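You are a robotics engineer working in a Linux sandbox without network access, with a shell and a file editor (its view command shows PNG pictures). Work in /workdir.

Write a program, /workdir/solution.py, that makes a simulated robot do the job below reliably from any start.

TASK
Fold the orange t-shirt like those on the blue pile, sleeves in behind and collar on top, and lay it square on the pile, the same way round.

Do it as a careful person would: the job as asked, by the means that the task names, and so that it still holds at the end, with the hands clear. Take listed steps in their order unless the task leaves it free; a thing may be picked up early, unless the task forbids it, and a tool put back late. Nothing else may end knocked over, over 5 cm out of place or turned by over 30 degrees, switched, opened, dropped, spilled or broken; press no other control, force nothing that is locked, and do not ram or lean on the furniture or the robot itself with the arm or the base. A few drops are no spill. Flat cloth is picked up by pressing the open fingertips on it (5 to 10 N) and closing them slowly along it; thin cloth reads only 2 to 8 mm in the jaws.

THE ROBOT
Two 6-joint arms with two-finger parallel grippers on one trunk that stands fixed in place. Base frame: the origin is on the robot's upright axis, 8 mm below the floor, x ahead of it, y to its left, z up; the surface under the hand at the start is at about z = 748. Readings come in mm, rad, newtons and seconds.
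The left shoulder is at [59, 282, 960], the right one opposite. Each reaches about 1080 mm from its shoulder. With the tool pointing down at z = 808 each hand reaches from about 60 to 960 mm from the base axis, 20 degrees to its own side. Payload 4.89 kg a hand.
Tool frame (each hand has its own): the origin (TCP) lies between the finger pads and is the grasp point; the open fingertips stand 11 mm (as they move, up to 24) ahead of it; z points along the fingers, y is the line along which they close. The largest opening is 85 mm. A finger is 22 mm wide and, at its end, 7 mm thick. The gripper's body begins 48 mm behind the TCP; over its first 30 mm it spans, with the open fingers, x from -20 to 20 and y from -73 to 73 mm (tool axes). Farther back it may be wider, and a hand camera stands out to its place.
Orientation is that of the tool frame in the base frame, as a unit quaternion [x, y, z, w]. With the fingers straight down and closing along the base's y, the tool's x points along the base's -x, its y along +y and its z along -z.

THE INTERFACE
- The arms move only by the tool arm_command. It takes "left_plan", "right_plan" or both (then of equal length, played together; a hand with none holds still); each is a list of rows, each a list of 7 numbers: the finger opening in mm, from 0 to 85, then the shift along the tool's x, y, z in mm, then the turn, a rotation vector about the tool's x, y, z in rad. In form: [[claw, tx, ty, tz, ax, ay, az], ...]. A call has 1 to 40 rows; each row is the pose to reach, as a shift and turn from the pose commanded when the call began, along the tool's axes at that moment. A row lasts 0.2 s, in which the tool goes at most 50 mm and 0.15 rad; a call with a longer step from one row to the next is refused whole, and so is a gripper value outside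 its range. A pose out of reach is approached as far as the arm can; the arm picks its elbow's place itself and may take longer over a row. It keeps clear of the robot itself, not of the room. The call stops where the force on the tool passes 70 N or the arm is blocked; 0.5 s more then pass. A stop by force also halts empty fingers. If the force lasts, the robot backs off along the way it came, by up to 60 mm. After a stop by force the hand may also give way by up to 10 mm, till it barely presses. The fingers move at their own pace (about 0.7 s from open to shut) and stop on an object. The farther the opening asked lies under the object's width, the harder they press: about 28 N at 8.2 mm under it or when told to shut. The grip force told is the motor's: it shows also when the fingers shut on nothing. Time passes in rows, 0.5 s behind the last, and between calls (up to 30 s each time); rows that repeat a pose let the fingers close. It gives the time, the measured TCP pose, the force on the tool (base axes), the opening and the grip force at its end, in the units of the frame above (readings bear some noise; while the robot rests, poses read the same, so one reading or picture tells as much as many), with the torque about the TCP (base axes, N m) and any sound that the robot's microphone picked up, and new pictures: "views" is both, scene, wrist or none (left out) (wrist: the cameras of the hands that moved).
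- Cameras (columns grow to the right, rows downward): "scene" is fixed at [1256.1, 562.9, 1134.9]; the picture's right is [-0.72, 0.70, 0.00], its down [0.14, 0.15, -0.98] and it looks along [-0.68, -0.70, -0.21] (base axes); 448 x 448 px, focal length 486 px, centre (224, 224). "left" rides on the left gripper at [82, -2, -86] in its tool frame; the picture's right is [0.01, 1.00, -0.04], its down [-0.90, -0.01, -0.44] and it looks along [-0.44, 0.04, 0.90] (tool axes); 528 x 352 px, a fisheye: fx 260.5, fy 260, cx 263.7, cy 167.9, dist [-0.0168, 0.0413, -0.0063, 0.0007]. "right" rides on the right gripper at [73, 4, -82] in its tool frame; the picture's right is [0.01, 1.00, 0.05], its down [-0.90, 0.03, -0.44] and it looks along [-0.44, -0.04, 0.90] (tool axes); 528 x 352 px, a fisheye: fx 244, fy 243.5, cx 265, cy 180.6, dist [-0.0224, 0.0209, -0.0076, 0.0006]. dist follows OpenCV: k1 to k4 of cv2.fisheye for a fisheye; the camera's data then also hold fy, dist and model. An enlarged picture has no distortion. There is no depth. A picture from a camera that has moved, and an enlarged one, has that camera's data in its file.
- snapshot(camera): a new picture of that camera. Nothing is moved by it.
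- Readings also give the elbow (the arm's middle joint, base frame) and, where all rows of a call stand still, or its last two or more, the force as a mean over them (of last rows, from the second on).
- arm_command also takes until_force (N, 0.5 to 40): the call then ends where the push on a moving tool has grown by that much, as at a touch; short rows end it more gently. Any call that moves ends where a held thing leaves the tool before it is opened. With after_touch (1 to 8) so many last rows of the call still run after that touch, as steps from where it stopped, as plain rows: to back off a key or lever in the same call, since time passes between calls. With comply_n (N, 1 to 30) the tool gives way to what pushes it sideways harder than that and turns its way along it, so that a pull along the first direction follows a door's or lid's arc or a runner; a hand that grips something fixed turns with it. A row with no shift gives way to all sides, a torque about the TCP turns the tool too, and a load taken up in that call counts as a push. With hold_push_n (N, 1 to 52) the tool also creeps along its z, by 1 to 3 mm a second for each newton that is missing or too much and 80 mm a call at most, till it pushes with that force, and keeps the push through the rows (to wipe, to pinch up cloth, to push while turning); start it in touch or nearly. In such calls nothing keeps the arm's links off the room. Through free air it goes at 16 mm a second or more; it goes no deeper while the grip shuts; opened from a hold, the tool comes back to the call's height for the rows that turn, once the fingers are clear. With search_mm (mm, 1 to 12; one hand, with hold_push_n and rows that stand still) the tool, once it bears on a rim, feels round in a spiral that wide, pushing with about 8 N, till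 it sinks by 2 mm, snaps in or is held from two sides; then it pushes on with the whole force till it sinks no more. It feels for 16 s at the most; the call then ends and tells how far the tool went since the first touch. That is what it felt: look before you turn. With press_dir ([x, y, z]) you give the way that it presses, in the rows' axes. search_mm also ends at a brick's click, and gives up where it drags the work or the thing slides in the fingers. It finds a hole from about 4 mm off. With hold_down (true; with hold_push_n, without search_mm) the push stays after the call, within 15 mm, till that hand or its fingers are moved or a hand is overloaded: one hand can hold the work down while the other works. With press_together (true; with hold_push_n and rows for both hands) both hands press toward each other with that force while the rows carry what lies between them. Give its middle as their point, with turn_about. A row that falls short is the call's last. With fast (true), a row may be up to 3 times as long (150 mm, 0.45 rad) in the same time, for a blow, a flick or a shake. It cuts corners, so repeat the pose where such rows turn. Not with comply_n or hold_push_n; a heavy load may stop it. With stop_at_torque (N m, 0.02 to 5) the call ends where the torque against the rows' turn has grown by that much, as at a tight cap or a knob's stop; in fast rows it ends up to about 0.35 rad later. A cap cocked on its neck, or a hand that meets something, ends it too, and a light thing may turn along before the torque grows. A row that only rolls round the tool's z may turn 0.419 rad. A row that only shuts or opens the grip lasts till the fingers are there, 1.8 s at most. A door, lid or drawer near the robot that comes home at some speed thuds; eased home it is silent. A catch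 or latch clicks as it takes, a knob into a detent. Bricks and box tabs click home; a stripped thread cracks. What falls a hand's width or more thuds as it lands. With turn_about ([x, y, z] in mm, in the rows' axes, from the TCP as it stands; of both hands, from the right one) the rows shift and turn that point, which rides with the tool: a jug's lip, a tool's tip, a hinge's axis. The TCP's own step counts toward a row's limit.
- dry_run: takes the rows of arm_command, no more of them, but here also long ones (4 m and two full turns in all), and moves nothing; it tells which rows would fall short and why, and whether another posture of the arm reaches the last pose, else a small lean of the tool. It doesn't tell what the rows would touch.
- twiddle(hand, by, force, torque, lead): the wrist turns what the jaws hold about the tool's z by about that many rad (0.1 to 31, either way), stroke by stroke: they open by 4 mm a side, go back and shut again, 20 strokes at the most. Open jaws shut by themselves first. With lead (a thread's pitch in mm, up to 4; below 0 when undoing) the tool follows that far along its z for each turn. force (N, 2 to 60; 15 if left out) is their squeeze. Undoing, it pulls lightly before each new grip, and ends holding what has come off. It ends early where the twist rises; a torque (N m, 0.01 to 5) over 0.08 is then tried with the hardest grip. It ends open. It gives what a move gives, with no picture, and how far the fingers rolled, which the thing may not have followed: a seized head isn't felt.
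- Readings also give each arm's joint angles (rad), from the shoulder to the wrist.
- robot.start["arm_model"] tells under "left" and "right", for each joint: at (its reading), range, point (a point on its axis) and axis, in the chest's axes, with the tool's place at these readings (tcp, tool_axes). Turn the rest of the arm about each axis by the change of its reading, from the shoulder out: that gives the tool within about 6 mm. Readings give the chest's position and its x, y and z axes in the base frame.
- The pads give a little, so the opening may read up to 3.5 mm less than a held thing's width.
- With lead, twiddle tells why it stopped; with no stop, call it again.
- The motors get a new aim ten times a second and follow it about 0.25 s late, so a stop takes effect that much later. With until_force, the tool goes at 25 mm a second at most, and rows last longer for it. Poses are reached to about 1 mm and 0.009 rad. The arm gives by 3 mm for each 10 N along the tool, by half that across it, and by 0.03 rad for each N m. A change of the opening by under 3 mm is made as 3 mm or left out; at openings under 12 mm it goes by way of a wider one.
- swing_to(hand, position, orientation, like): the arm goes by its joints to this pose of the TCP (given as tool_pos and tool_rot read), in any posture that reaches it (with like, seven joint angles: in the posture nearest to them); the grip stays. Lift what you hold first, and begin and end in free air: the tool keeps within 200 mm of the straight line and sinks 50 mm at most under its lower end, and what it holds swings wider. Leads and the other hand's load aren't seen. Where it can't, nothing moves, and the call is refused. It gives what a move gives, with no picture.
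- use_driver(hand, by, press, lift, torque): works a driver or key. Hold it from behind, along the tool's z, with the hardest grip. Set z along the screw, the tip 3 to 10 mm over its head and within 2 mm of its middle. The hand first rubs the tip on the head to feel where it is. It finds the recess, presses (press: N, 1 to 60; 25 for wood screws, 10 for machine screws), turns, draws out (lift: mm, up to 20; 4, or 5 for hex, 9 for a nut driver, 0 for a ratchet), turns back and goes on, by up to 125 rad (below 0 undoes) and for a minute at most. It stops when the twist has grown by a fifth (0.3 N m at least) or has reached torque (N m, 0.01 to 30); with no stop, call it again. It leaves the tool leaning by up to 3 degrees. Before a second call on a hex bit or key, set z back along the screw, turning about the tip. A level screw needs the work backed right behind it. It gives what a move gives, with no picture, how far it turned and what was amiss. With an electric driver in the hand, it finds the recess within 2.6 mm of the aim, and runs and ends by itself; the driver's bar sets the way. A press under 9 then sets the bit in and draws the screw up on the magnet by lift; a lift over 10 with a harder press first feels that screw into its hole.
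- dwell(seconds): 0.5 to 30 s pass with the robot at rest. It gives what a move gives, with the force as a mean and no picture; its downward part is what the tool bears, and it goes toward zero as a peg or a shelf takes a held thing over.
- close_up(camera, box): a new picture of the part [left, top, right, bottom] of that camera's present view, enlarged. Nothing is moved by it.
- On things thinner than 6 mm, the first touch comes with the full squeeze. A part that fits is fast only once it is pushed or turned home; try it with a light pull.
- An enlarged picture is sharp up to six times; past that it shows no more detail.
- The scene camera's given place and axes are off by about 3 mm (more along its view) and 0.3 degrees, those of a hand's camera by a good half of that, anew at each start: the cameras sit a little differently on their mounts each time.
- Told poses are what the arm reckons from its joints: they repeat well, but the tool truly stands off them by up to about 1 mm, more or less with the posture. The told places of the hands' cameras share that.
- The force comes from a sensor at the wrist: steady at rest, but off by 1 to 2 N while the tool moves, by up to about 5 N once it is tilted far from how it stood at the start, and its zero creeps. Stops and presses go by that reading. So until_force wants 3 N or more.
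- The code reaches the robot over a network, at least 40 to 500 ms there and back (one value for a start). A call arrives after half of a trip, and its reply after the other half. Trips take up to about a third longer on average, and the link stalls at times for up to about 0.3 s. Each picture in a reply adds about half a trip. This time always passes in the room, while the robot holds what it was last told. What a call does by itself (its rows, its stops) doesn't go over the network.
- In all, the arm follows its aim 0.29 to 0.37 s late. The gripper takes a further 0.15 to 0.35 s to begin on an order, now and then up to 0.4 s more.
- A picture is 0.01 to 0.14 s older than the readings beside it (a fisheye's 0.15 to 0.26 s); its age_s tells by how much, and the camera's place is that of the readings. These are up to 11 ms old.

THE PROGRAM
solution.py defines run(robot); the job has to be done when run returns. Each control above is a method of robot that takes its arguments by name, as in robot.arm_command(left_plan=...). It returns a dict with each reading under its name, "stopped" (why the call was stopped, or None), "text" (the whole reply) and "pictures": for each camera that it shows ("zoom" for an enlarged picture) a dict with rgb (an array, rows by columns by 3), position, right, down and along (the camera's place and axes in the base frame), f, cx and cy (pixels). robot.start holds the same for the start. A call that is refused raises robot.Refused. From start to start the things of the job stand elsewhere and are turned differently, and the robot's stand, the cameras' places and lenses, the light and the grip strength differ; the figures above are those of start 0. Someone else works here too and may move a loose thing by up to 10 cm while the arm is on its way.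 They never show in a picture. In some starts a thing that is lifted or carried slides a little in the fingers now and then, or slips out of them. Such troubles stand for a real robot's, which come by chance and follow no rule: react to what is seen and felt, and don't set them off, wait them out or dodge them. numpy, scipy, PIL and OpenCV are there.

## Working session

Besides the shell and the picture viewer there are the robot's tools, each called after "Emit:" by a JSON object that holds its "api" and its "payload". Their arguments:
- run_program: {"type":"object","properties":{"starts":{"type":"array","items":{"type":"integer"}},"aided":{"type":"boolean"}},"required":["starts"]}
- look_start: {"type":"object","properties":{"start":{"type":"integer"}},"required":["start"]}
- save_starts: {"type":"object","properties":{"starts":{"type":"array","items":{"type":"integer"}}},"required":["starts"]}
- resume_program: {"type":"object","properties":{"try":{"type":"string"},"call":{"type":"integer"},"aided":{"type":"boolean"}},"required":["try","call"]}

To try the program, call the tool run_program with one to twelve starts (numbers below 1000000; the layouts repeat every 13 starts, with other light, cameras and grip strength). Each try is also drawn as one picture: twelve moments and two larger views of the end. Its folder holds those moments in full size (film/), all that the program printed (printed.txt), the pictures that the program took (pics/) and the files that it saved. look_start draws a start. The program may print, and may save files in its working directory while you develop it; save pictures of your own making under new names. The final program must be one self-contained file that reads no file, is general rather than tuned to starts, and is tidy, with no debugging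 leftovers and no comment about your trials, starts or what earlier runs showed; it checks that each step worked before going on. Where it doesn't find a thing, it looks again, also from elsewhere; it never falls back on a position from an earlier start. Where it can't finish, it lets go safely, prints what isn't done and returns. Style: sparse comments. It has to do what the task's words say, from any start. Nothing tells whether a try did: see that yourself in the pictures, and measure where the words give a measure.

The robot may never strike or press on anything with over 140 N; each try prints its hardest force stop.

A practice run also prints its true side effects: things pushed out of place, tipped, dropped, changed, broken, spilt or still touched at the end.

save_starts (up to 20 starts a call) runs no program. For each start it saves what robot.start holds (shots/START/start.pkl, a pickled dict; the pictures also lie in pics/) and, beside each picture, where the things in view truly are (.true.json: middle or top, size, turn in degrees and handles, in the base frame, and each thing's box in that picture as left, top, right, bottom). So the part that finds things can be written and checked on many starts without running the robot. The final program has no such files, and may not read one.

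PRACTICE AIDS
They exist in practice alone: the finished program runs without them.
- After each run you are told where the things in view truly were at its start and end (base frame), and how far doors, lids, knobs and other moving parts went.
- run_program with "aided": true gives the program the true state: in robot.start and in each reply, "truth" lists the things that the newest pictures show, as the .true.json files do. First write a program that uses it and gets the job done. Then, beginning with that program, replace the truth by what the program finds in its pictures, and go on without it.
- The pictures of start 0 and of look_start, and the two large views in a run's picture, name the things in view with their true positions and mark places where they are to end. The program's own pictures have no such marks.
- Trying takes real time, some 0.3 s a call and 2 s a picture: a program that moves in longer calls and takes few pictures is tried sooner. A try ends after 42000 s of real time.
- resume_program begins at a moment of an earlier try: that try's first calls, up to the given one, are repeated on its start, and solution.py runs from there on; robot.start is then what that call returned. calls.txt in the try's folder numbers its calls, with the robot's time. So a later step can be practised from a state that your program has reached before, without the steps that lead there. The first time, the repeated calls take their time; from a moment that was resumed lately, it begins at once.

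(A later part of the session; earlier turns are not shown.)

```bash
cd /workdir && ls && wc -l src/*.py dev/*.py && cat src/a_geo.py src/b_kin.py src/c_arms.py
```

```text
dev
pics
runs
shots
solution.py
src
start0
   65 src/a_geo.py
   51 src/b_kin.py
  162 src/c_arms.py
  185 src/d_see.py
  141 src/f_eyes.py
  172 dev/base.py
   15 dev/cal.py
   31 dev/e1.py
   23 dev/e10.py
   95 dev/e2.py
    6 dev/e3.py
    8 dev/e4.py
   16 dev/e5.py
   19 dev/e6.py
   11 dev/e7.py
    9 dev/e8.py
   29 dev/e9.py
   51 dev/hooks.py
   28 dev/maps.py
   15 dev/mont.py
   14 dev/show.py
    8 dev/t1.py
   31 dev/top.py
  127 dev/x.py
 1312 total
"""Spreads the crumpled orange t-shirt face down, folds it and lays it on the blue pile."""
import itertools
from collections import namedtuple

import cv2
import numpy as np
from scipy import ndimage
from scipy.spatial import cKDTree
from scipy.spatial.transform import Rotation as Rot

HANDS = ("left", "right")
OTHER = {"left": "right", "right": "left"}
SIDE = {"left": 1.0, "right": -1.0}
UP = np.array([0.0, 0.0, 1.0])


class Setback(Exception):
    """A step did not work; the job goes on from a fresh look."""


def norm(v):
    return np.linalg.norm(v, axis=-1)


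def unit(v):
    v = np.asarray(v, float)
    return v / (norm(v)[..., None] + 1e-9)


def towards(angle):
    return np.stack([np.cos(angle), np.sin(angle)], -1)


def bearing(v):
    return np.arctan2(v[..., 1], v[..., 0])


def left_of(v):
    return np.stack([-v[..., 1], v[..., 0]], -1)


def wrap(angle, period=2 * np.pi):
    return (angle + period / 2) % period - period / 2


def turned(v, angle):
    return v * np.cos(angle) + left_of(v) * np.sin(angle)


def xyz(p, z):
    p = np.asarray(p, float)
    return np.concatenate([p[..., :2], np.broadcast_to(z, p.shape[:-1])[..., None]], -1)


def project(pic, points):
    d = np.asarray(points, float) - pic["position"]
    x, y, z = d @ pic["right"], d @ pic["down"], d @ pic["along"]
    if pic.get("model") == "fisheye":
        r = np.hypot(x, y) + 1e-9
        t = np.arctan2(r, z)
        scale = t * np.polyval([*pic["dist"][::-1], 1.0], t * t) / r
    else:
        scale = 1 / np.maximum(z, 1e-3)
    return np.stack([pic["cx"] + pic["f"] * x * scale,
                     pic["cy"] + pic.get("fy", pic["f"]) * y * scale], -1)


# ---------------------------------------------------------------- arms

BASE = {h: np.array([60.0, 420.0 * SIDE[h], 960.0]) for h in HANDS}
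UPPER_ARM, FOREARM, OFFSET, WRIST, TOOL, FINGER = 425.0, 392.0, 138.0, 100.0, 242.0, 23.5
# Balls round the fingers (3), camera, gripper (2), wrist (3), forearm (3), elbow (2), upper arm.
RADII = np.array([16, 24, 24, 26, 42, 44, 62, 62, 62, 50, 50, 50, 70, 75, 60.0])


def heading(hand, p):
    """The direction of the arm's plane when its wrist stands over p."""
    d = np.asarray(p, float)[..., :2] - BASE[hand][:2]
    return bearing(d) + SIDE[hand] * np.arcsin(np.minimum(1.0, OFFSET / norm(d)))


def orient(yaw, lean):
    """Fingers down, the camera looking along yaw, then leaned so that they point toward lean."""
    lean = np.asarray(lean, float)
    return Rot.from_rotvec(xyz(-left_of(lean), 0.0)) * Rot.from_euler("z", yaw) * Rot.from_quat([0, 1, 0, 0])


def tip_to_tcp(axes):
    """From the place where the shut fingertips would touch a table to the TCP."""
    x, y, z = axes[..., 0], axes[..., 1], axes[..., 2]
    corner = xyz(8.0 * x * np.tanh(x[..., 2:] / 0.2), 11.0 * abs(x[..., 2]) + 4.0 * abs(y[..., 2]))
    return corner - FINGER * z


def arm_shape(hand, tcp, axes):
    """The balls' middles, and by how many mm the pose lies outside the arm's easy range."""
    x, y, z = axes[..., 0], axes[..., 1], axes[..., 2]
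    wrist = tcp - TOOL * z
    angle = heading(hand, wrist)
    ahead, across = xyz(towards(angle), 0.0), xyz(left_of(towards(angle)), 0.0)
    bend = np.cross(z, across)
    knuckle = wrist - WRIST * unit(bend)
    out = SIDE[hand] * across
    shoulder = BASE[hand] - OFFSET * out
    span = knuckle - shoulder
    length, forward = norm(span), (span * ahead).sum(-1)
    rise = np.arctan2(span[..., 2], forward) + np.arccos(
        np.clip((UPPER_ARM ** 2 + length ** 2 - FOREARM ** 2) / (2 * UPPER_ARM * length), -1, 1))
    elbow = shoulder + UPPER_ARM * (np.cos(rise)[..., None] * ahead + np.sin(rise)[..., None] * UP)
    a, b = knuckle + 127 * out, elbow + 130 * out
    balls = np.stack([tcp + 7 * z, tcp - 45 * z + 30 * y, tcp - 45 * z - 30 * y, tcp + 84 * x - 96 * z,
                      tcp - 90 * z, tcp - 160 * z, wrist, knuckle, a,
                      *(a + k * (b - a) for k in (0.25, 0.5, 0.75)), b, elbow, (elbow + shoulder) / 2], -2)
    roll = np.arctan2((x * across).sum(-1), (y * across).sum(-1))
    excess = [length - 806, 300 - length, 170 - forward, 200 * (0.45 - norm(bend)), 100 * (abs(roll) - 2.85)]
    return balls, np.maximum(excess, 0).sum(0)


Aim = namedtuple("Aim", "tip yaw claw lean", defaults=(None,) * 4)
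LEANS = np.array(list(itertools.product((-0.2, 0, 0.14, 0.27, 0.39, 0.5, 0.6, 0.7, 0.9, 1.15),
                                        (-0.45, -0.2, 0, 0.2, 0.45))))


class Arms:
    """Moves the fingertips in the bench's frame and picks leans that keep the arms clear.

    A leg maps a hand to its Aim; it may also give "step" (mm a row) or "rows" (at least so many).
    """

    def __init__(self, robot, bench):
        self.robot, self.bench, self.reply = robot, bench, robot.start
        self.claw = {h: float(np.clip(self.opening(h), 0, 85)) for h in HANDS}
        self.sent = {h: self.measured(h) for h in HANDS}
        self.bias = dict.fromkeys(HANDS, 0.0)

    def opening(self, hand):
        return self.reply[hand + "_opening"]

    def holds(self, hand):
        return self.claw[hand] == 0 and self.opening(hand) > 0.6

    def force(self, hand):
        return np.array(self.reply[hand + "_ft_force"], float)

    def measured(self, hand):
        return np.array(self.reply[hand + "_tool_pos"], float), Rot.from_quat(self.reply[hand + "_tool_rot"])

    def now(self, hand):
        tcp, rot = self.sent[hand]
        axes = rot.as_matrix()
        lean = unit(axes[:2, 2]) * np.arccos(np.clip(-axes[2, 2], -1, 1))
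        tip = tcp - tip_to_tcp(axes) - self.bias[hand] * UP
        ahead = heading(hand, tip)
        yaw = ahead + wrap(-(orient(ahead, lean).inv() * rot).as_rotvec()[2])
        return Aim(self.bench.local(tip), yaw - self.bench.angle, self.claw[hand], turned(lean, -self.bench.angle))

    def pose(self, hand, tip, yaw, lean):
        rot = orient(yaw + self.bench.angle, turned(np.asarray(lean, float), self.bench.angle))
        return self.bench.world(tip) + self.bias[hand] * UP + tip_to_tcp(rot.as_matrix()), rot

    def ahead(self, hand, p):
        return heading(hand, self.bench.world(xyz(p, 0.0))) - self.bench.angle

    def spare(self, hand, p):
        """How much farther than p the hand could reach on the bench."""
        return 1045.0 - norm((self.bench.world(xyz(p, 0.0)) - BASE[hand])[..., :2])

    def shape(self, hand, tip, yaw, lean):
        tcp, rot = self.pose(hand, tip, yaw, lean)
        balls, excess = arm_shape(hand, tcp, rot.as_matrix())
        balls = self.bench.local(balls)
        return balls, excess + self.bench.intrusion(balls[..., 1:, :], RADII[1:])

    def waypoints(self, legs, at):
        points = []
        for leg in legs:
            goal = {}
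            for h in HANDS:
                aim = leg.get(h, Aim())
                goal[h] = Aim(*(a if b is None else b for a, b in zip(at[h][:3], aim)), aim.lean)
            count = max(1, *(int(np.ceil(max(norm(goal[h].tip - at[h].tip) / 135,
                                             abs(goal[h].yaw - at[h].yaw) / 0.7))) for h in HANDS))
            for k in np.arange(1, count + 1) / count:
                points.append({**leg, **{h: Aim(at[h].tip + k * (goal[h].tip - at[h].tip),
                                                at[h].yaw + k * (goal[h].yaw - at[h].yaw), goal[h].claw,
                                                goal[h].lean if k == 1 else None) for h in HANDS}})
            at = points[-1]
        return points

    def plan(self, legs, start=None):
        """The waypoints with their leans, and the worst fault (mm) that remains on the way."""
        start = start or {h: self.now(h) for h in HANDS}
        points = self.waypoints(legs, start)
        before, leans = start, [[np.array([start[h].lean], float) for h in HANDS]]
        total, steps, faults = np.zeros((1, 1)), [], []
        for point in points:
            options, balls, excess, effort, change = [], [], [], [], []
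            for h, earlier in zip(HANDS, leans[-1]):
                tip, yaw, _, fixed = point[h]
                lean = turned(LEANS, self.ahead(h, tip)) if fixed is None else np.array([fixed], float)
                shape, fault = self.shape(h, tip, yaw, lean)
                way = norm(tip - before[h].tip) + 0.3 * norm(point[OTHER[h]].tip - before[OTHER[h]].tip)
                options.append(lean)
                balls.append(shape.reshape(-1, 3).astype(np.float32))
                excess.append(fault)
                effort.append(norm(lean) ** 2 * (1.0 if tip[2] < 20 else 0.3))
                change.append(norm(earlier[:, None] - lean) ** 2 * 150 / (way + 3))
            fault = excess[0][:, None] + excess[1] + self.overlap(*balls)
            first = total[:, None, :] + change[0][:, :, None]
            second = first.min(0)[:, :, None] + change[1][None]
            total = second.min(1) + effort[0][:, None] + effort[1] + 2.0 * fault
            steps.append((first.argmin(0), second.argmin(1)))
            faults.append(fault)
            leans.append(options)
            before = point
        i, j = np.unravel_index(total.argmin(), total.shape)
        worst = 0.0
        for point, options, fault, (first, second) in list(zip(points, leans[1:], faults, steps))[::-1]:
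            worst = max(worst, fault[i, j])
            for h, lean in zip(HANDS, (options[0][i], options[1][j])):
                point[h] = point[h]._replace(lean=lean)
            j = second[i, j]
            i = first[i, j]
        return [start] + points, worst

    @staticmethod
    def overlap(a, b):
        n = len(RADII)
        apart = np.sqrt(np.maximum((a * a).sum(1)[:, None] + (b * b).sum(1) - 2 * a @ b.T, 0))
        gap = (apart.reshape(len(a), -1, n) - RADII.astype(np.float32)).min(2)
        return np.maximum(-5 - (gap.reshape(-1, n, gap.shape[1]) - RADII[:, None]).min(1), 0)

    def can(self, *legs):
        return self.plan(legs)[1] < 6

    def move(self, *legs, step=45.0, tolerance=9.0, **options):
        points, fault = self.plan(legs)
        if fault > tolerance:
            raise Setback(f"the arms have no clear way, by {fault:.0f} mm")
        rows = []
            count = b.get("rows", 1)
            for h in HANDS:
                (p, r), (q, s) = (self.pose(h, e[h].tip, e[h].yaw, e[h].lean) for e in (a, b))
                count = max(count, norm(b[h].tip - a[h].tip) / b.get("step", step), norm(q - p) / 46.5,
                            (r.inv() * s).magnitude() / 0.135)
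            count = int(np.ceil(count - 1e-6))
            for k in np.arange(1, count + 1) / count:
                rows.append({h: (*self.pose(h, *(a[h][i] + k * (b[h][i] - a[h][i]) for i in (0, 1, 3))), b[h].claw)
                             for h in HANDS})
        for first in range(0, len(rows), 40):
            if not self.send(rows[first:first + 40], options):
                return False
        return True

    def send(self, rows, options):
        """Plays the rows. False where a touch that was asked for ended them."""
        plans = {}
        for h in HANDS:
            origin, back = self.sent[h][0], self.sent[h][1].inv()
            plan = np.array([[c, *back.apply(p - origin), *(back * r).as_rotvec()] for p, r, c in (row[h] for row in rows)])
            if np.abs(plan - [self.claw[h], 0, 0, 0, 0, 0, 0]).max() > 1e-3 or (h == "right" and not plans):
                plans[h + "_plan"] = plan.tolist()
        self.reply = self.robot.arm_command(**plans, **options)
        why = self.reply["stopped"] or ("a pose is out of reach" if "out of reach" in self.reply["text"] else "")
        for h in HANDS:
            (p, r, claw), (q, s) = rows[-1][h], self.measured(h)
            if why:
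                self.sent[h] = (q, s)
                shut = 0 in (self.claw[h], *(row[h][2] for row in rows)) and self.opening(h) < 14
                self.claw[h] = 0.0 if shut else float(np.clip(self.opening(h), 0, 85))
            else:
                pull = 0.5 if h + "_plan" in plans and self.bench.local(q)[2] > 60 and not self.holds(h) else 0.0
                self.sent[h] = (p + pull * (q - p), r * Rot.from_rotvec(pull * (r.inv() * s).as_rotvec()))
                self.claw[h] = claw
        if why and not ("until_force" in options and "as much as was asked" in why):
            raise Setback(why)
        return not why
```

```bash
cd /workdir && cat src/d_see.py src/f_eyes.py dev/hooks.py dev/t1.py
```

```text
# ---------------------------------------------------------------- seeing

class Grid:
    """A raster over the bench: rows run away from the front edge (u), columns to the left (v)."""

    def __init__(self, low, high, cell):
        self.low, self.cell = np.array(low, float), cell
        self.points = np.stack(np.meshgrid(*(np.arange(a, b, cell) for a, b in zip(low, high)), indexing="ij"), -1)
        self.shape = self.points.shape[:2]

    def sample(self, image, points, order=1):
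        index = (np.asarray(points)[..., :2] - self.low) / self.cell
        values = ndimage.map_coordinates(image, index.reshape(-1, 2).T, order=order, mode="nearest")
        return values.reshape(index.shape[:-1])

    def depth(self, mask):
        """The distance inside the mask's outline, negative outside."""
        inside, outside = (cv2.distanceTransform(m.astype(np.uint8), cv2.DIST_L2, 5) for m in (mask, ~mask))
        return (np.minimum(inside, 1e3) - np.minimum(outside, 1e3)) * self.cell

    def outline(self, mask):
        """Points round the mask, 3 mm apart, counterclockwise."""
        loops = cv2.findContours(mask.astype(np.uint8), cv2.RETR_EXTERNAL, cv2.CHAIN_APPROX_NONE)[0]
        loop = max(loops, key=cv2.contourArea)[:, 0, ::-1] * self.cell + self.low
        return resample(ndimage.gaussian_filter1d(loop, 1.5, axis=0, mode="wrap"), 3.0)


def resample(loop, spacing):
    if (left_of(loop) * np.roll(loop, -1, 0)).sum() < 0:
        loop = loop[::-1]
    loop = np.vstack([loop, loop[:1]])
    way = np.r_[0, np.cumsum(norm(np.diff(loop, axis=0)))]
    at = np.linspace(0, way[-1], max(8, int(way[-1] / spacing)), endpoint=False)
    return np.stack([np.interp(at, way, c) for c in loop.T], -1)


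def blur(image, sigma):
    return cv2.GaussianBlur(image.astype(np.float32), (0, 0), sigma)


def warmth(rgb):
    return (rgb[..., 0] - rgb[..., 2]) / (rgb[..., 0] + rgb[..., 2] + 12.0)


def largest(mask):
    labels, count = ndimage.label(mask)
    if not count:
        return mask
    return ndimage.binary_fill_holes(labels == 1 + np.bincount(labels.ravel())[1:].argmax())


def patch(tint, seen, cell, share):
    """The largest patch whose tint stands out from the bench's."""
    ground = np.median(tint[seen])
    level = blur(np.where(seen, tint, ground), 22 / cell)
    core = largest(level > (ground + 2 * level.max()) / 3)
    away = ndimage.distance_transform_edt(~core) * cell
    around = seen & (away < 90) & (tint < (ground + level.max()) / 2)
    if level.max() < ground + 0.1 or not around.any():
        return np.zeros_like(seen)
    ground = np.median(tint[around])
    mask = seen & (tint > ground + share * (np.median(tint[core]) - ground))
    mask = ndimage.binary_opening(mask, iterations=2)
    return largest(ndimage.binary_propagation(core & mask, mask=mask))


class Bench:
    """The bench's frame (u from its front edge inward, v to the left, height over it) and what stands on it."""

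    def __init__(self):
        self.origin, self.angle = np.array([0.0, 0.0, 748.0]), 0.0
        self.grid = Grid((-200, -760), (640, 760), 2.0)
        self.clutter = np.zeros(self.grid.shape, bool)
        self.pile = None
        self.skyline = {}
        self.room = None

    def world(self, p):
        p = np.asarray(p, float)
        return xyz(turned(p[..., :2], self.angle), p[..., 2]) + self.origin

    def local(self, p):
        p = p - self.origin
        return xyz(turned(p[..., :2], -self.angle), p[..., 2])

    def from_above(self, pic, grid, height):
        """The picture laid on a level plane, and where the hand's own fingers leave that plane in view."""
        points = self.world(xyz(grid.points, height))
        px = project(pic, points).astype(np.float32)
        rows, columns = pic["rgb"].shape[:2]
        ray = points - pic["position"]
        seen = ((px > 1) & (px < [columns - 2, rows - 2])).all(-1) & (unit(ray) @ pic["along"] > 0.5)
        eye, ray = (pic["position"] - pic["tcp"]) @ pic["axes"], ray @ pic["axes"]
        seen &= ray[..., 0] * (17 - eye[2]) > ray[..., 2] * (13 - eye[0])
        return cv2.remap(pic["rgb"], px[..., 0], px[..., 1], cv2.INTER_LINEAR).astype(np.float32), seen

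    def map_obstacles(self):
        grid = self.grid
        labels, count = ndimage.label(self.clutter)
        tall = np.r_[0, np.minimum(np.sqrt(np.bincount(labels.ravel())[1:]) * grid.cell * 0.8, 100)][labels]
        tall[self.pile.inside(grid.points) > -5] = self.pile.height
        self.room = -grid.depth(tall > 0)
        for radius in np.unique(RADII):
            disc = cv2.getStructuringElement(cv2.MORPH_ELLIPSE, (int(0.8 * radius) | 1,) * 2)
            self.skyline[radius] = cv2.dilate(tall.astype(np.uint8), disc)

    def intrusion(self, balls, radii):
        """How deep the balls reach into the bench, the things on it, or the space beyond the pile."""
        u, v, z = np.moveaxis(balls, -1, 0)
        floor = np.zeros_like(z)
        if self.skyline:
            floor = np.stack([self.grid.sample(self.skyline[r], balls[..., k, :], 0) for k, r in enumerate(radii)], -1)
        depth = np.minimum(floor + 10.0 + radii - z, u + radii + 10)
        if self.pile:
            side = np.sign(self.pile.middle[1])
            depth = np.maximum(depth, np.minimum(side * (v - self.pile.middle[1]) + radii - 170, u + radii + 110))
        return np.maximum(depth.max(-1), 0)


def find_edge(views, grid):
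    """The bench's front edge, a long line between warm floor and grey top: its normal's angle and offset."""
    spots, slopes = [], []
    for rgb, seen in views:
        slope = -np.stack(np.gradient(blur(warmth(rgb), 1.5)), -1)
        size, way = norm(slope), unit(slope) * grid.cell
        crest = (size > 0.012) & ndimage.binary_erosion(seen, iterations=6)
        for k in (1, -1):
            crest &= size >= grid.sample(size, grid.points + k * way)
        spots.append(grid.points[crest])
        slopes.append(unit(slope[crest]))
    spots, slopes = np.vstack(spots), np.vstack(slopes)
    best = (0, 0.0, 0.0)
    for angle in np.arange(-1.2, 1.2, 0.01):
        votes, bins = np.histogram(spots[slopes @ towards(angle) > 0.95] @ towards(angle), np.arange(-100, 1100, 4))
        votes = np.convolve(votes, [1, 1, 1], "same")
        best = max(best, (votes.max(), angle, bins[votes.argmax()] + 2.0))
    votes, angle, offset = best
    if votes * grid.cell < 400:
        return None
    for band in (12, 7):
        line = spots[(abs(spots @ towards(angle) - offset) < band) & (slopes @ towards(angle) > 0.9)]
        angle += wrap(bearing(np.linalg.eigh(np.cov(line.T))[1][:, 0]) - angle, np.pi)
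        offset = line.mean(0) @ towards(angle)
    return angle, offset


def find_clutter(rgb, region, cell):
    light = np.log(blur(rgb, 1.2) + 30)
    sharp = np.sqrt(sum(g ** 2 for g in np.gradient(light, axis=(0, 1)))).max(-1)
    mask = ndimage.binary_fill_holes(ndimage.binary_closing((sharp > 0.05) & region, iterations=3))
    labels, _ = ndimage.label(mask)
    return mask & (np.bincount(labels.ravel())[labels] * cell ** 2 > 700)


class Oblong(namedtuple("Oblong", "middle angle size height")):
    """A folded shirt: angle points to its collar, size is (length, width)."""

    def own(self, points):
        return turned(points - self.middle, -self.angle)

    def place(self, points):
        return turned(np.asarray(points, float), self.angle) + self.middle

    def inside(self, points):
        return (self.size / 2 - abs(self.own(points))).min(-1)


def fit_oblong(outline, height):
    """Squares up on the straight sides; the collar is the end with the notch."""
    sides = unit(np.roll(outline, -6, 0) - np.roll(outline, 6, 0))
    angle = np.angle(np.exp(4j * bearing(sides)).sum()) / 4
    for _ in range(3):
        off = wrap(bearing(sides) - angle, np.pi / 2)
        angle += off[abs(off) < max(0.15, np.median(abs(off)))].mean()

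    def notch(a):
        p = turned(outline, -a)
        p = p - (p.max(0) + p.min(0)) / 2
        return p[:, 0].max() - p[(p[:, 0] > 0) & (abs(p[:, 1]) < 20), 0].mean()

    angle = wrap(max(angle + np.arange(4) * np.pi / 2, key=notch))
    p = turned(outline, -angle)
    return Oblong(turned((p.max(0) + p.min(0)) / 2, angle), angle, np.ptp(p, axis=0), height)


class Eyes:
    def __init__(self, robot, arms, bench):
        self.robot, self.arms, self.bench = robot, arms, bench
        self.posts = {}

    def picture(self, hand, wide=None, points=None):
        """A hand camera's picture or, given its wide one, an enlargement that holds the points."""
        if wide is None:
            pic = self.robot.snapshot(camera=hand)["pictures"][hand]
        else:
            px = project(wide, self.bench.world(points))
            frame = np.array(wide["rgb"].shape[1::-1])
            half = np.clip(np.ptp(px, axis=0).max() / 2 + 10, 30, frame.min() / 2)
            middle = np.clip((px.max(0) + px.min(0)) / 2, half, frame - half)
            box = [int(round(c)) for c in (*(middle - half), *(middle + half))]
            pic = self.robot.close_up(camera=hand, box=box)["pictures"]["zoom"]
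        tcp, rot = self.arms.measured(hand)
        return {**pic, "tcp": tcp, "axes": rot.as_matrix()}

    def post(self, hand, wish, far):
        """The reachable place nearest to the wish from which the camera sees the bench as far as u = far."""
        shifts = np.array(list(itertools.product(range(-360, 121, 30), range(-300, 301, 50), [0])), float)
        for tip in wish + shifts[np.argsort(norm(shifts))]:
            pitch = 0.0
            for _ in range(4):
                eye = tip[[0, 2]] + turned(np.array([-80.0, 108.0]), pitch)
                pitch = max(0.0, np.arctan2(far - eye[0], eye[1]) - 0.53)
            if self.arms.shape(hand, tip, 0.0, [pitch, 0.0])[1] == 0:
                return Aim(tip, 0.0, 85.0, np.array([pitch, 0.0]))
        raise Setback("there is no place to look from")

    def overview(self, grid):
        pics = [self.picture(h) for h in HANDS]
        return pics, [self.bench.from_above(pic, grid, 0.0) for pic in pics]

    def patches(self, views, sign):
        """The orange (sign 1) or blue (sign -1) patch in each view."""
        grid = self.bench.grid
        top = (grid.points[..., 0] > 8) & (grid.points[..., 0] < 560)
        return [patch(sign * blur(warmth(rgb), 1), seen & top, grid.cell, 0.4) for rgb, seen in views]

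    def common(self, masks):
        both = np.all(masks, 0)
        mask = both if both.sum() * self.bench.grid.cell ** 2 > 8000 else max(masks, key=np.sum)
        return mask if mask.sum() * self.bench.grid.cell ** 2 > 8000 else None

    def find_bench(self):
        arms, bench, grid = self.arms, self.bench, self.bench.grid
        floor = Grid((250, -700), (1150, 700), 2.5)
        arms.move({h: Aim(xyz(arms.now(h).tip, max(arms.now(h).tip[2], 330.0))) for h in HANDS}, tolerance=40)
        for x, pitch, yaw in ((500, 0.25, 0.0), (440, 0.1, 0.4), (520, 0.4, -0.4)):
            bench.origin, bench.angle = np.array([0.0, 0.0, bench.origin[2]]), 0.0
            arms.move({h: Aim(np.array([x, 160 * SIDE[h], 540.0]), yaw, 85.0, pitch * towards(yaw)) for h in HANDS},
                      tolerance=40)
            pics, views = self.overview(floor)
            edge = find_edge(views, floor)
            if edge is None:
                continue
            bench.origin, bench.angle = xyz(edge[1] * towards(edge[0]), bench.origin[2]), edge[0]
            views = [bench.from_above(pic, grid, 25.0) for pic in pics]
            shirt, pile = (self.common(self.patches(views, sign)) for sign in (1, -1))
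            if shirt is not None and pile is not None:
                break
        else:
            raise Setback("the bench with the orange shirt and the blue pile is not to be seen")
        shift = np.array([0.0, grid.points[shirt][:, 1].mean()])
        bench.origin = bench.world(xyz(shift, 0.0))
        bench.pile = fit_oblong(grid.outline(pile) - shift, 70.0)
        self.posts = {h: self.post(h, np.array([40.0, 150 * SIDE[h], 530.0]), 560) for h in HANDS}
        self.feel_bench(self.scan()[1])
        arms.move(self.posts)
        edge = find_edge(self.overview(grid)[1], grid)
        if edge and abs(edge[1]) < 40:
            bench.origin, bench.angle = bench.world(xyz(edge[1] * towards(edge[0]), 0.0)), bench.angle + edge[0]
        self.look_at_pile()
        self.feel_pile()
        self.look_at_pile()

    def feel(self, hand, spot, high, low):
        arms, yaw = self.arms, self.arms.ahead(hand, spot)
        arms.move({hand: Aim(xyz(spot, high + 90), yaw, 0.0)}, {hand: Aim(xyz(spot, high))})
        if arms.move({hand: Aim(xyz(spot, low), lean=arms.now(hand).lean)}, step=2.5, until_force=3.0):
            raise Setback("nothing was felt under the hand")
        height = arms.now(hand).tip[2]
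        arms.move({hand: Aim(xyz(spot, high + 90))}, self.posts)
        return height

    def feel_bench(self, shirt):
        arms, bench, grid = self.arms, self.bench, self.bench.grid
        bare = np.minimum.reduce([bench.room - 20, -grid.depth(shirt), 1.5 * grid.points[..., 0]])
        heights = {}
        for h in HANDS:
            merit = np.minimum(bare, 70) + 0.3 * np.minimum(arms.spare(h, grid.points), 140) - 0.05 * norm(grid.points)
            heights[h] = self.feel(h, grid.points.reshape(-1, 2)[merit.argmax()], 35.0, -50.0)
        mean = np.mean(list(heights.values()))
        bench.origin = bench.origin + mean * UP
        arms.bias = {h: heights[h] - mean for h in HANDS}
        self.posts = {h: self.post(h, np.array([40.0, 150 * SIDE[h], 530.0]), 560) for h in HANDS}

    def pile_hand(self):
        return max(HANDS, key=lambda h: self.arms.spare(h, self.bench.pile.place([90, 0])))

    def feel_pile(self):
        bench = self.bench
        bench.pile = bench.pile._replace(height=self.feel(self.pile_hand(), bench.pile.middle, 110.0, 5.0))

    def scan(self):
        """Looks from both posts, brings the map of the bench up to date and finds the orange patch."""
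        bench, grid = self.bench, self.bench.grid
        self.arms.move(self.posts, tolerance=25)
        pics, views = self.overview(grid)
        oranges, blues = self.patches(views, 1), self.patches(views, -1)
        shirt = self.common(oranges)
        if shirt is None:
            raise Setback("the orange shirt is not to be seen on the bench")
        clear = (grid.depth(np.any(oranges + blues, 0)) < -22) & (grid.points[..., 0] > 14)
        clear &= ndimage.binary_erosion(views[0][1] & views[1][1], iterations=5)
        found = [find_clutter(rgb, clear, grid.cell) for rgb, _ in views]
        bench.clutter = np.where(clear, ndimage.binary_opening(np.all(found, 0), iterations=2), bench.clutter)
        bench.map_obstacles()
        return pics, shirt

    def view_pile(self, lift=0.0):
        pile, hand = self.bench.pile, self.pile_hand()
        self.arms.move({hand: self.post(hand, xyz(pile.middle + [10, 0], 400.0), pile.middle[0] + 230)})
        grid = Grid(pile.middle - 260, pile.middle + 260, 1.0)
        return grid, *self.bench.from_above(self.picture(hand), grid, pile.height + lift)

    def look_at_pile(self):
        bench = self.bench
        for _ in range(3):
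            grid, rgb, seen = self.view_pile(-5.0)
            mask = patch(-blur(warmth(rgb), 1), seen & (grid.points[..., 0] > 0), grid.cell, 0.5)
            if mask.sum() < 8000:
                raise Setback("the blue pile is not to be seen")
            before, bench.pile = bench.pile, fit_oblong(grid.outline(mask), bench.pile.height)
            bench.map_obstacles()
            if norm(bench.pile.middle - before.middle) < 35:
                break


# ---- dev hooks
import pickle, time
_T0 = time.time()
_N = [0]
_pic = Eyes.picture
def _picture(self, hand, wide=None, points=None):
    keep = {}
    class R:
        def __getattr__(s, name):
            def f(**k):
                keep["r"] = getattr(robot, name)(**k)
                return keep["r"]
            return f
    robot, self.robot = self.robot, R()
    try:
        pic = _pic(self, hand, wide, points)
    finally:
        self.robot = robot
    _N[0] += 1
    tr = keep["r"].get("truth")
    tr = (tr["things"] if isinstance(tr, dict) else tr) if tr else []
    self.truth = next((o for o in tr if o["name"].startswith("orange")), getattr(self, "truth", None))
    pickle.dump({"pic": pic, "truth": tr, "origin": self.bench.origin, "angle": self.bench.angle}, open(f"p{_N[0]:03d}_{hand}{'' if wide is None else '_z'}.pkl", "wb"))
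    return pic
Eyes.picture = _picture
_LOG = open("log.txt", "w")
def dbg(*a):
    print(*a, file=_LOG, flush=True)
_send = Arms.send
def _send2(self, rows, options):
    try:
        return _send(self, rows, options)
    except Setback as e:
        dbg("   SETBACK", str(e)[:120], [l[:160] for l in self.reply["text"].split("\n") if "out of reach" in l])
        raise
    finally:
        r = self.reply
        dbg(f"   t={r['t']} real={time.time()-_T0:.0f} n={len(rows)}", *[f"{h[0]}: {self.now(h).tip.round(1).tolist()} y={self.now(h).yaw:.2f} ln={self.now(h).lean.round(2).tolist()} e={norm(self.sent[h][0]-self.measured(h)[0]):.1f} F={r[h+'_ft_force']} o={r[h+'_opening']}" for h in HANDS],
            [l[:100] for l in r["text"].split("\n") if "sound" in l or "heard" in l] or "")
Arms.send = _send2
def save_img(name, im):
    cv2.imwrite(name + ".png", np.ascontiguousarray(np.clip(im, 0, 255).astype(np.uint8)[::-1, ::-1, ::-1]))
def save_map(eyes, name="map"):
    b = eyes.bench
    pics, shirt = eyes.scan()
    im = np.mean([b.from_above(p, b.grid, 0.0)[0] * (0.5 + 0.5 * b.from_above(p, b.grid, 0.0)[1][..., None]) for p in pics], 0)
    for m, c in ((shirt, (255, 0, 255)), (b.clutter, (255, 0, 0)), (b.pile.inside(b.grid.points) > 0, (255, 255, 0)), (b.grid.points[..., 0] > 0, (0, 255, 0)), (norm(b.grid.points - b.pile.place([90, 0])) < 12, (255, 255, 0))):
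        im[m & ~ndimage.binary_erosion(m)] = c
    save_img(name, im)

def run(robot):
    bench = Bench(); arms = Arms(robot, bench); eyes = Eyes(robot, arms, bench)
    eyes.find_bench()
    save_map(eyes)
    p = bench.pile
    print(bench.origin.round(1), round(bench.angle, 3), {h: round(float(b), 1) for h, b in arms.bias.items()}, "pile", bench.world(xyz(p.middle, p.height)).round(), round(np.degrees(p.angle + bench.angle) - 90), p.size.round())
    pickle.dump(dict(origin=bench.origin, angle=bench.angle, clutter=bench.clutter, pile=tuple(p), posts={h: tuple(a) for h, a in eyes.posts.items()}, reply={k: v for k, v in arms.reply.items() if k != "pictures"}), open("bench.pkl", "wb"))
```

```bash
cd /workdir; cat dev/mont.py dev/show.py dev/top.py
```

```text
import sys
from PIL import Image, ImageDraw
def mont(files,out,cols=3,h=None,rot=False):
    ims=[Image.open(f).convert('RGB') if isinstance(f,str) else f for f in files]
    if rot: ims=[i.rotate(180) for i in ims]
    if h: ims=[i.resize((int(i.width*h/i.height),h)) for i in ims]
    w=max(i.width for i in ims);hh=max(i.height for i in ims)
    rows=(len(ims)+cols-1)//cols
    W=Image.new('RGB',(w*min(cols,len(ims)),hh*rows))
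    for k,i in enumerate(ims):
        W.paste(i,(w*(k%cols),hh*(k//cols)))
        if isinstance(files[k],str): ImageDraw.Draw(W).text((w*(k%cols)+3,hh*(k//cols)+3),'/'.join(files[k].split('/')[-3::2]),fill=(255,255,0))
    W.save(out)
if __name__=='__main__':
    mont(sys.argv[3:],'pics/m.png',int(sys.argv[1]),int(sys.argv[2]) or None)
import sys,glob,pickle
sys.path.insert(0,'/workdir/dev')
from PIL import Image, ImageDraw
from mont import mont
# usage: show.py cols h pattern...
ims=[]
for pat in sys.argv[3:]:
    for f in sorted(glob.glob('/workdir/runs/'+pat+'.pkl')):
        d=pickle.load(open(f,'rb'));im=Image.fromarray(d['pic']['rgb'])
        if 'scene' not in f: im=im.rotate(180)
        h=int(sys.argv[2]);im=im.resize((int(im.width*h/im.height),h),Image.LANCZOS)
        if im.width>h*1.2: x=(im.width-int(h*1.2))//2; im=im.crop((x,0,x+int(h*1.2),h))
        ImageDraw.Draw(im).text((3,3),f[14:-4],fill=(255,255,0),stroke_width=1,stroke_fill=(0,0,0));ims.append(im)
mont(ims,'/workdir/pics/m.png',int(sys.argv[1]))
import sys,glob,pickle
sys.path.insert(0,'/workdir/dev')
from base import *
from PIL import Image, ImageDraw
from mont import mont
# usage: top.py cols px zt pattern...
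def topview(d,zt,px,span=600,c=None):
    sh=None
    if d.get('truth'):
        th=d['truth']['things'] if isinstance(d['truth'],dict) else d['truth']
        sh=[o for o in th if o['name'].startswith('orange')]
        sh=sh[0] if sh else None
    if c is None: c=sh['centre']
    g=(np.arange(px)-px/2)*span/px
    X,Y=np.meshgrid(c[0]-g,c[1]-g,indexing='ij')
    uv=project(d['pic'],np.stack([X,Y,X*0+zt],-1)).astype(np.float32)
    im=cv2.remap(d['pic']['rgb'],uv[...,0],uv[...,1],cv2.INTER_CUBIC)
    if sh:
        for k,p in enumerate(sh['own_corners']+[sh['neck']]):
            q=on_plane(d['pic'],project(d['pic'],p),zt)
            u=(int(px/2-(q[1]-c[1])*px/span),int(px/2-(q[0]-c[0])*px/span))
            cv2.circle(im,u,3,(0,0,255),-1);cv2.putText(im,'HhSsN'[k],(u[0]+4,u[1]),0,0.45,(0,0,255),1)
    return Image.fromarray(im)
if __name__=='__main__':
    ims=[]
    for pat in sys.argv[4:]:
        for f in sorted(glob.glob('/workdir/runs/'+pat+'.pkl')):
            d=pickle.load(open(f,'rb'))
            im=topview(d,float(sys.argv[3]),int(sys.argv[2]))
            ImageDraw.Draw(im).text((3,3),f[14:-4],fill=(255,255,0),stroke_width=1,stroke_fill=(0,0,0));ims.append(im)
    mont(ims,'/workdir/pics/m.png',int(sys.argv[1]))
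```

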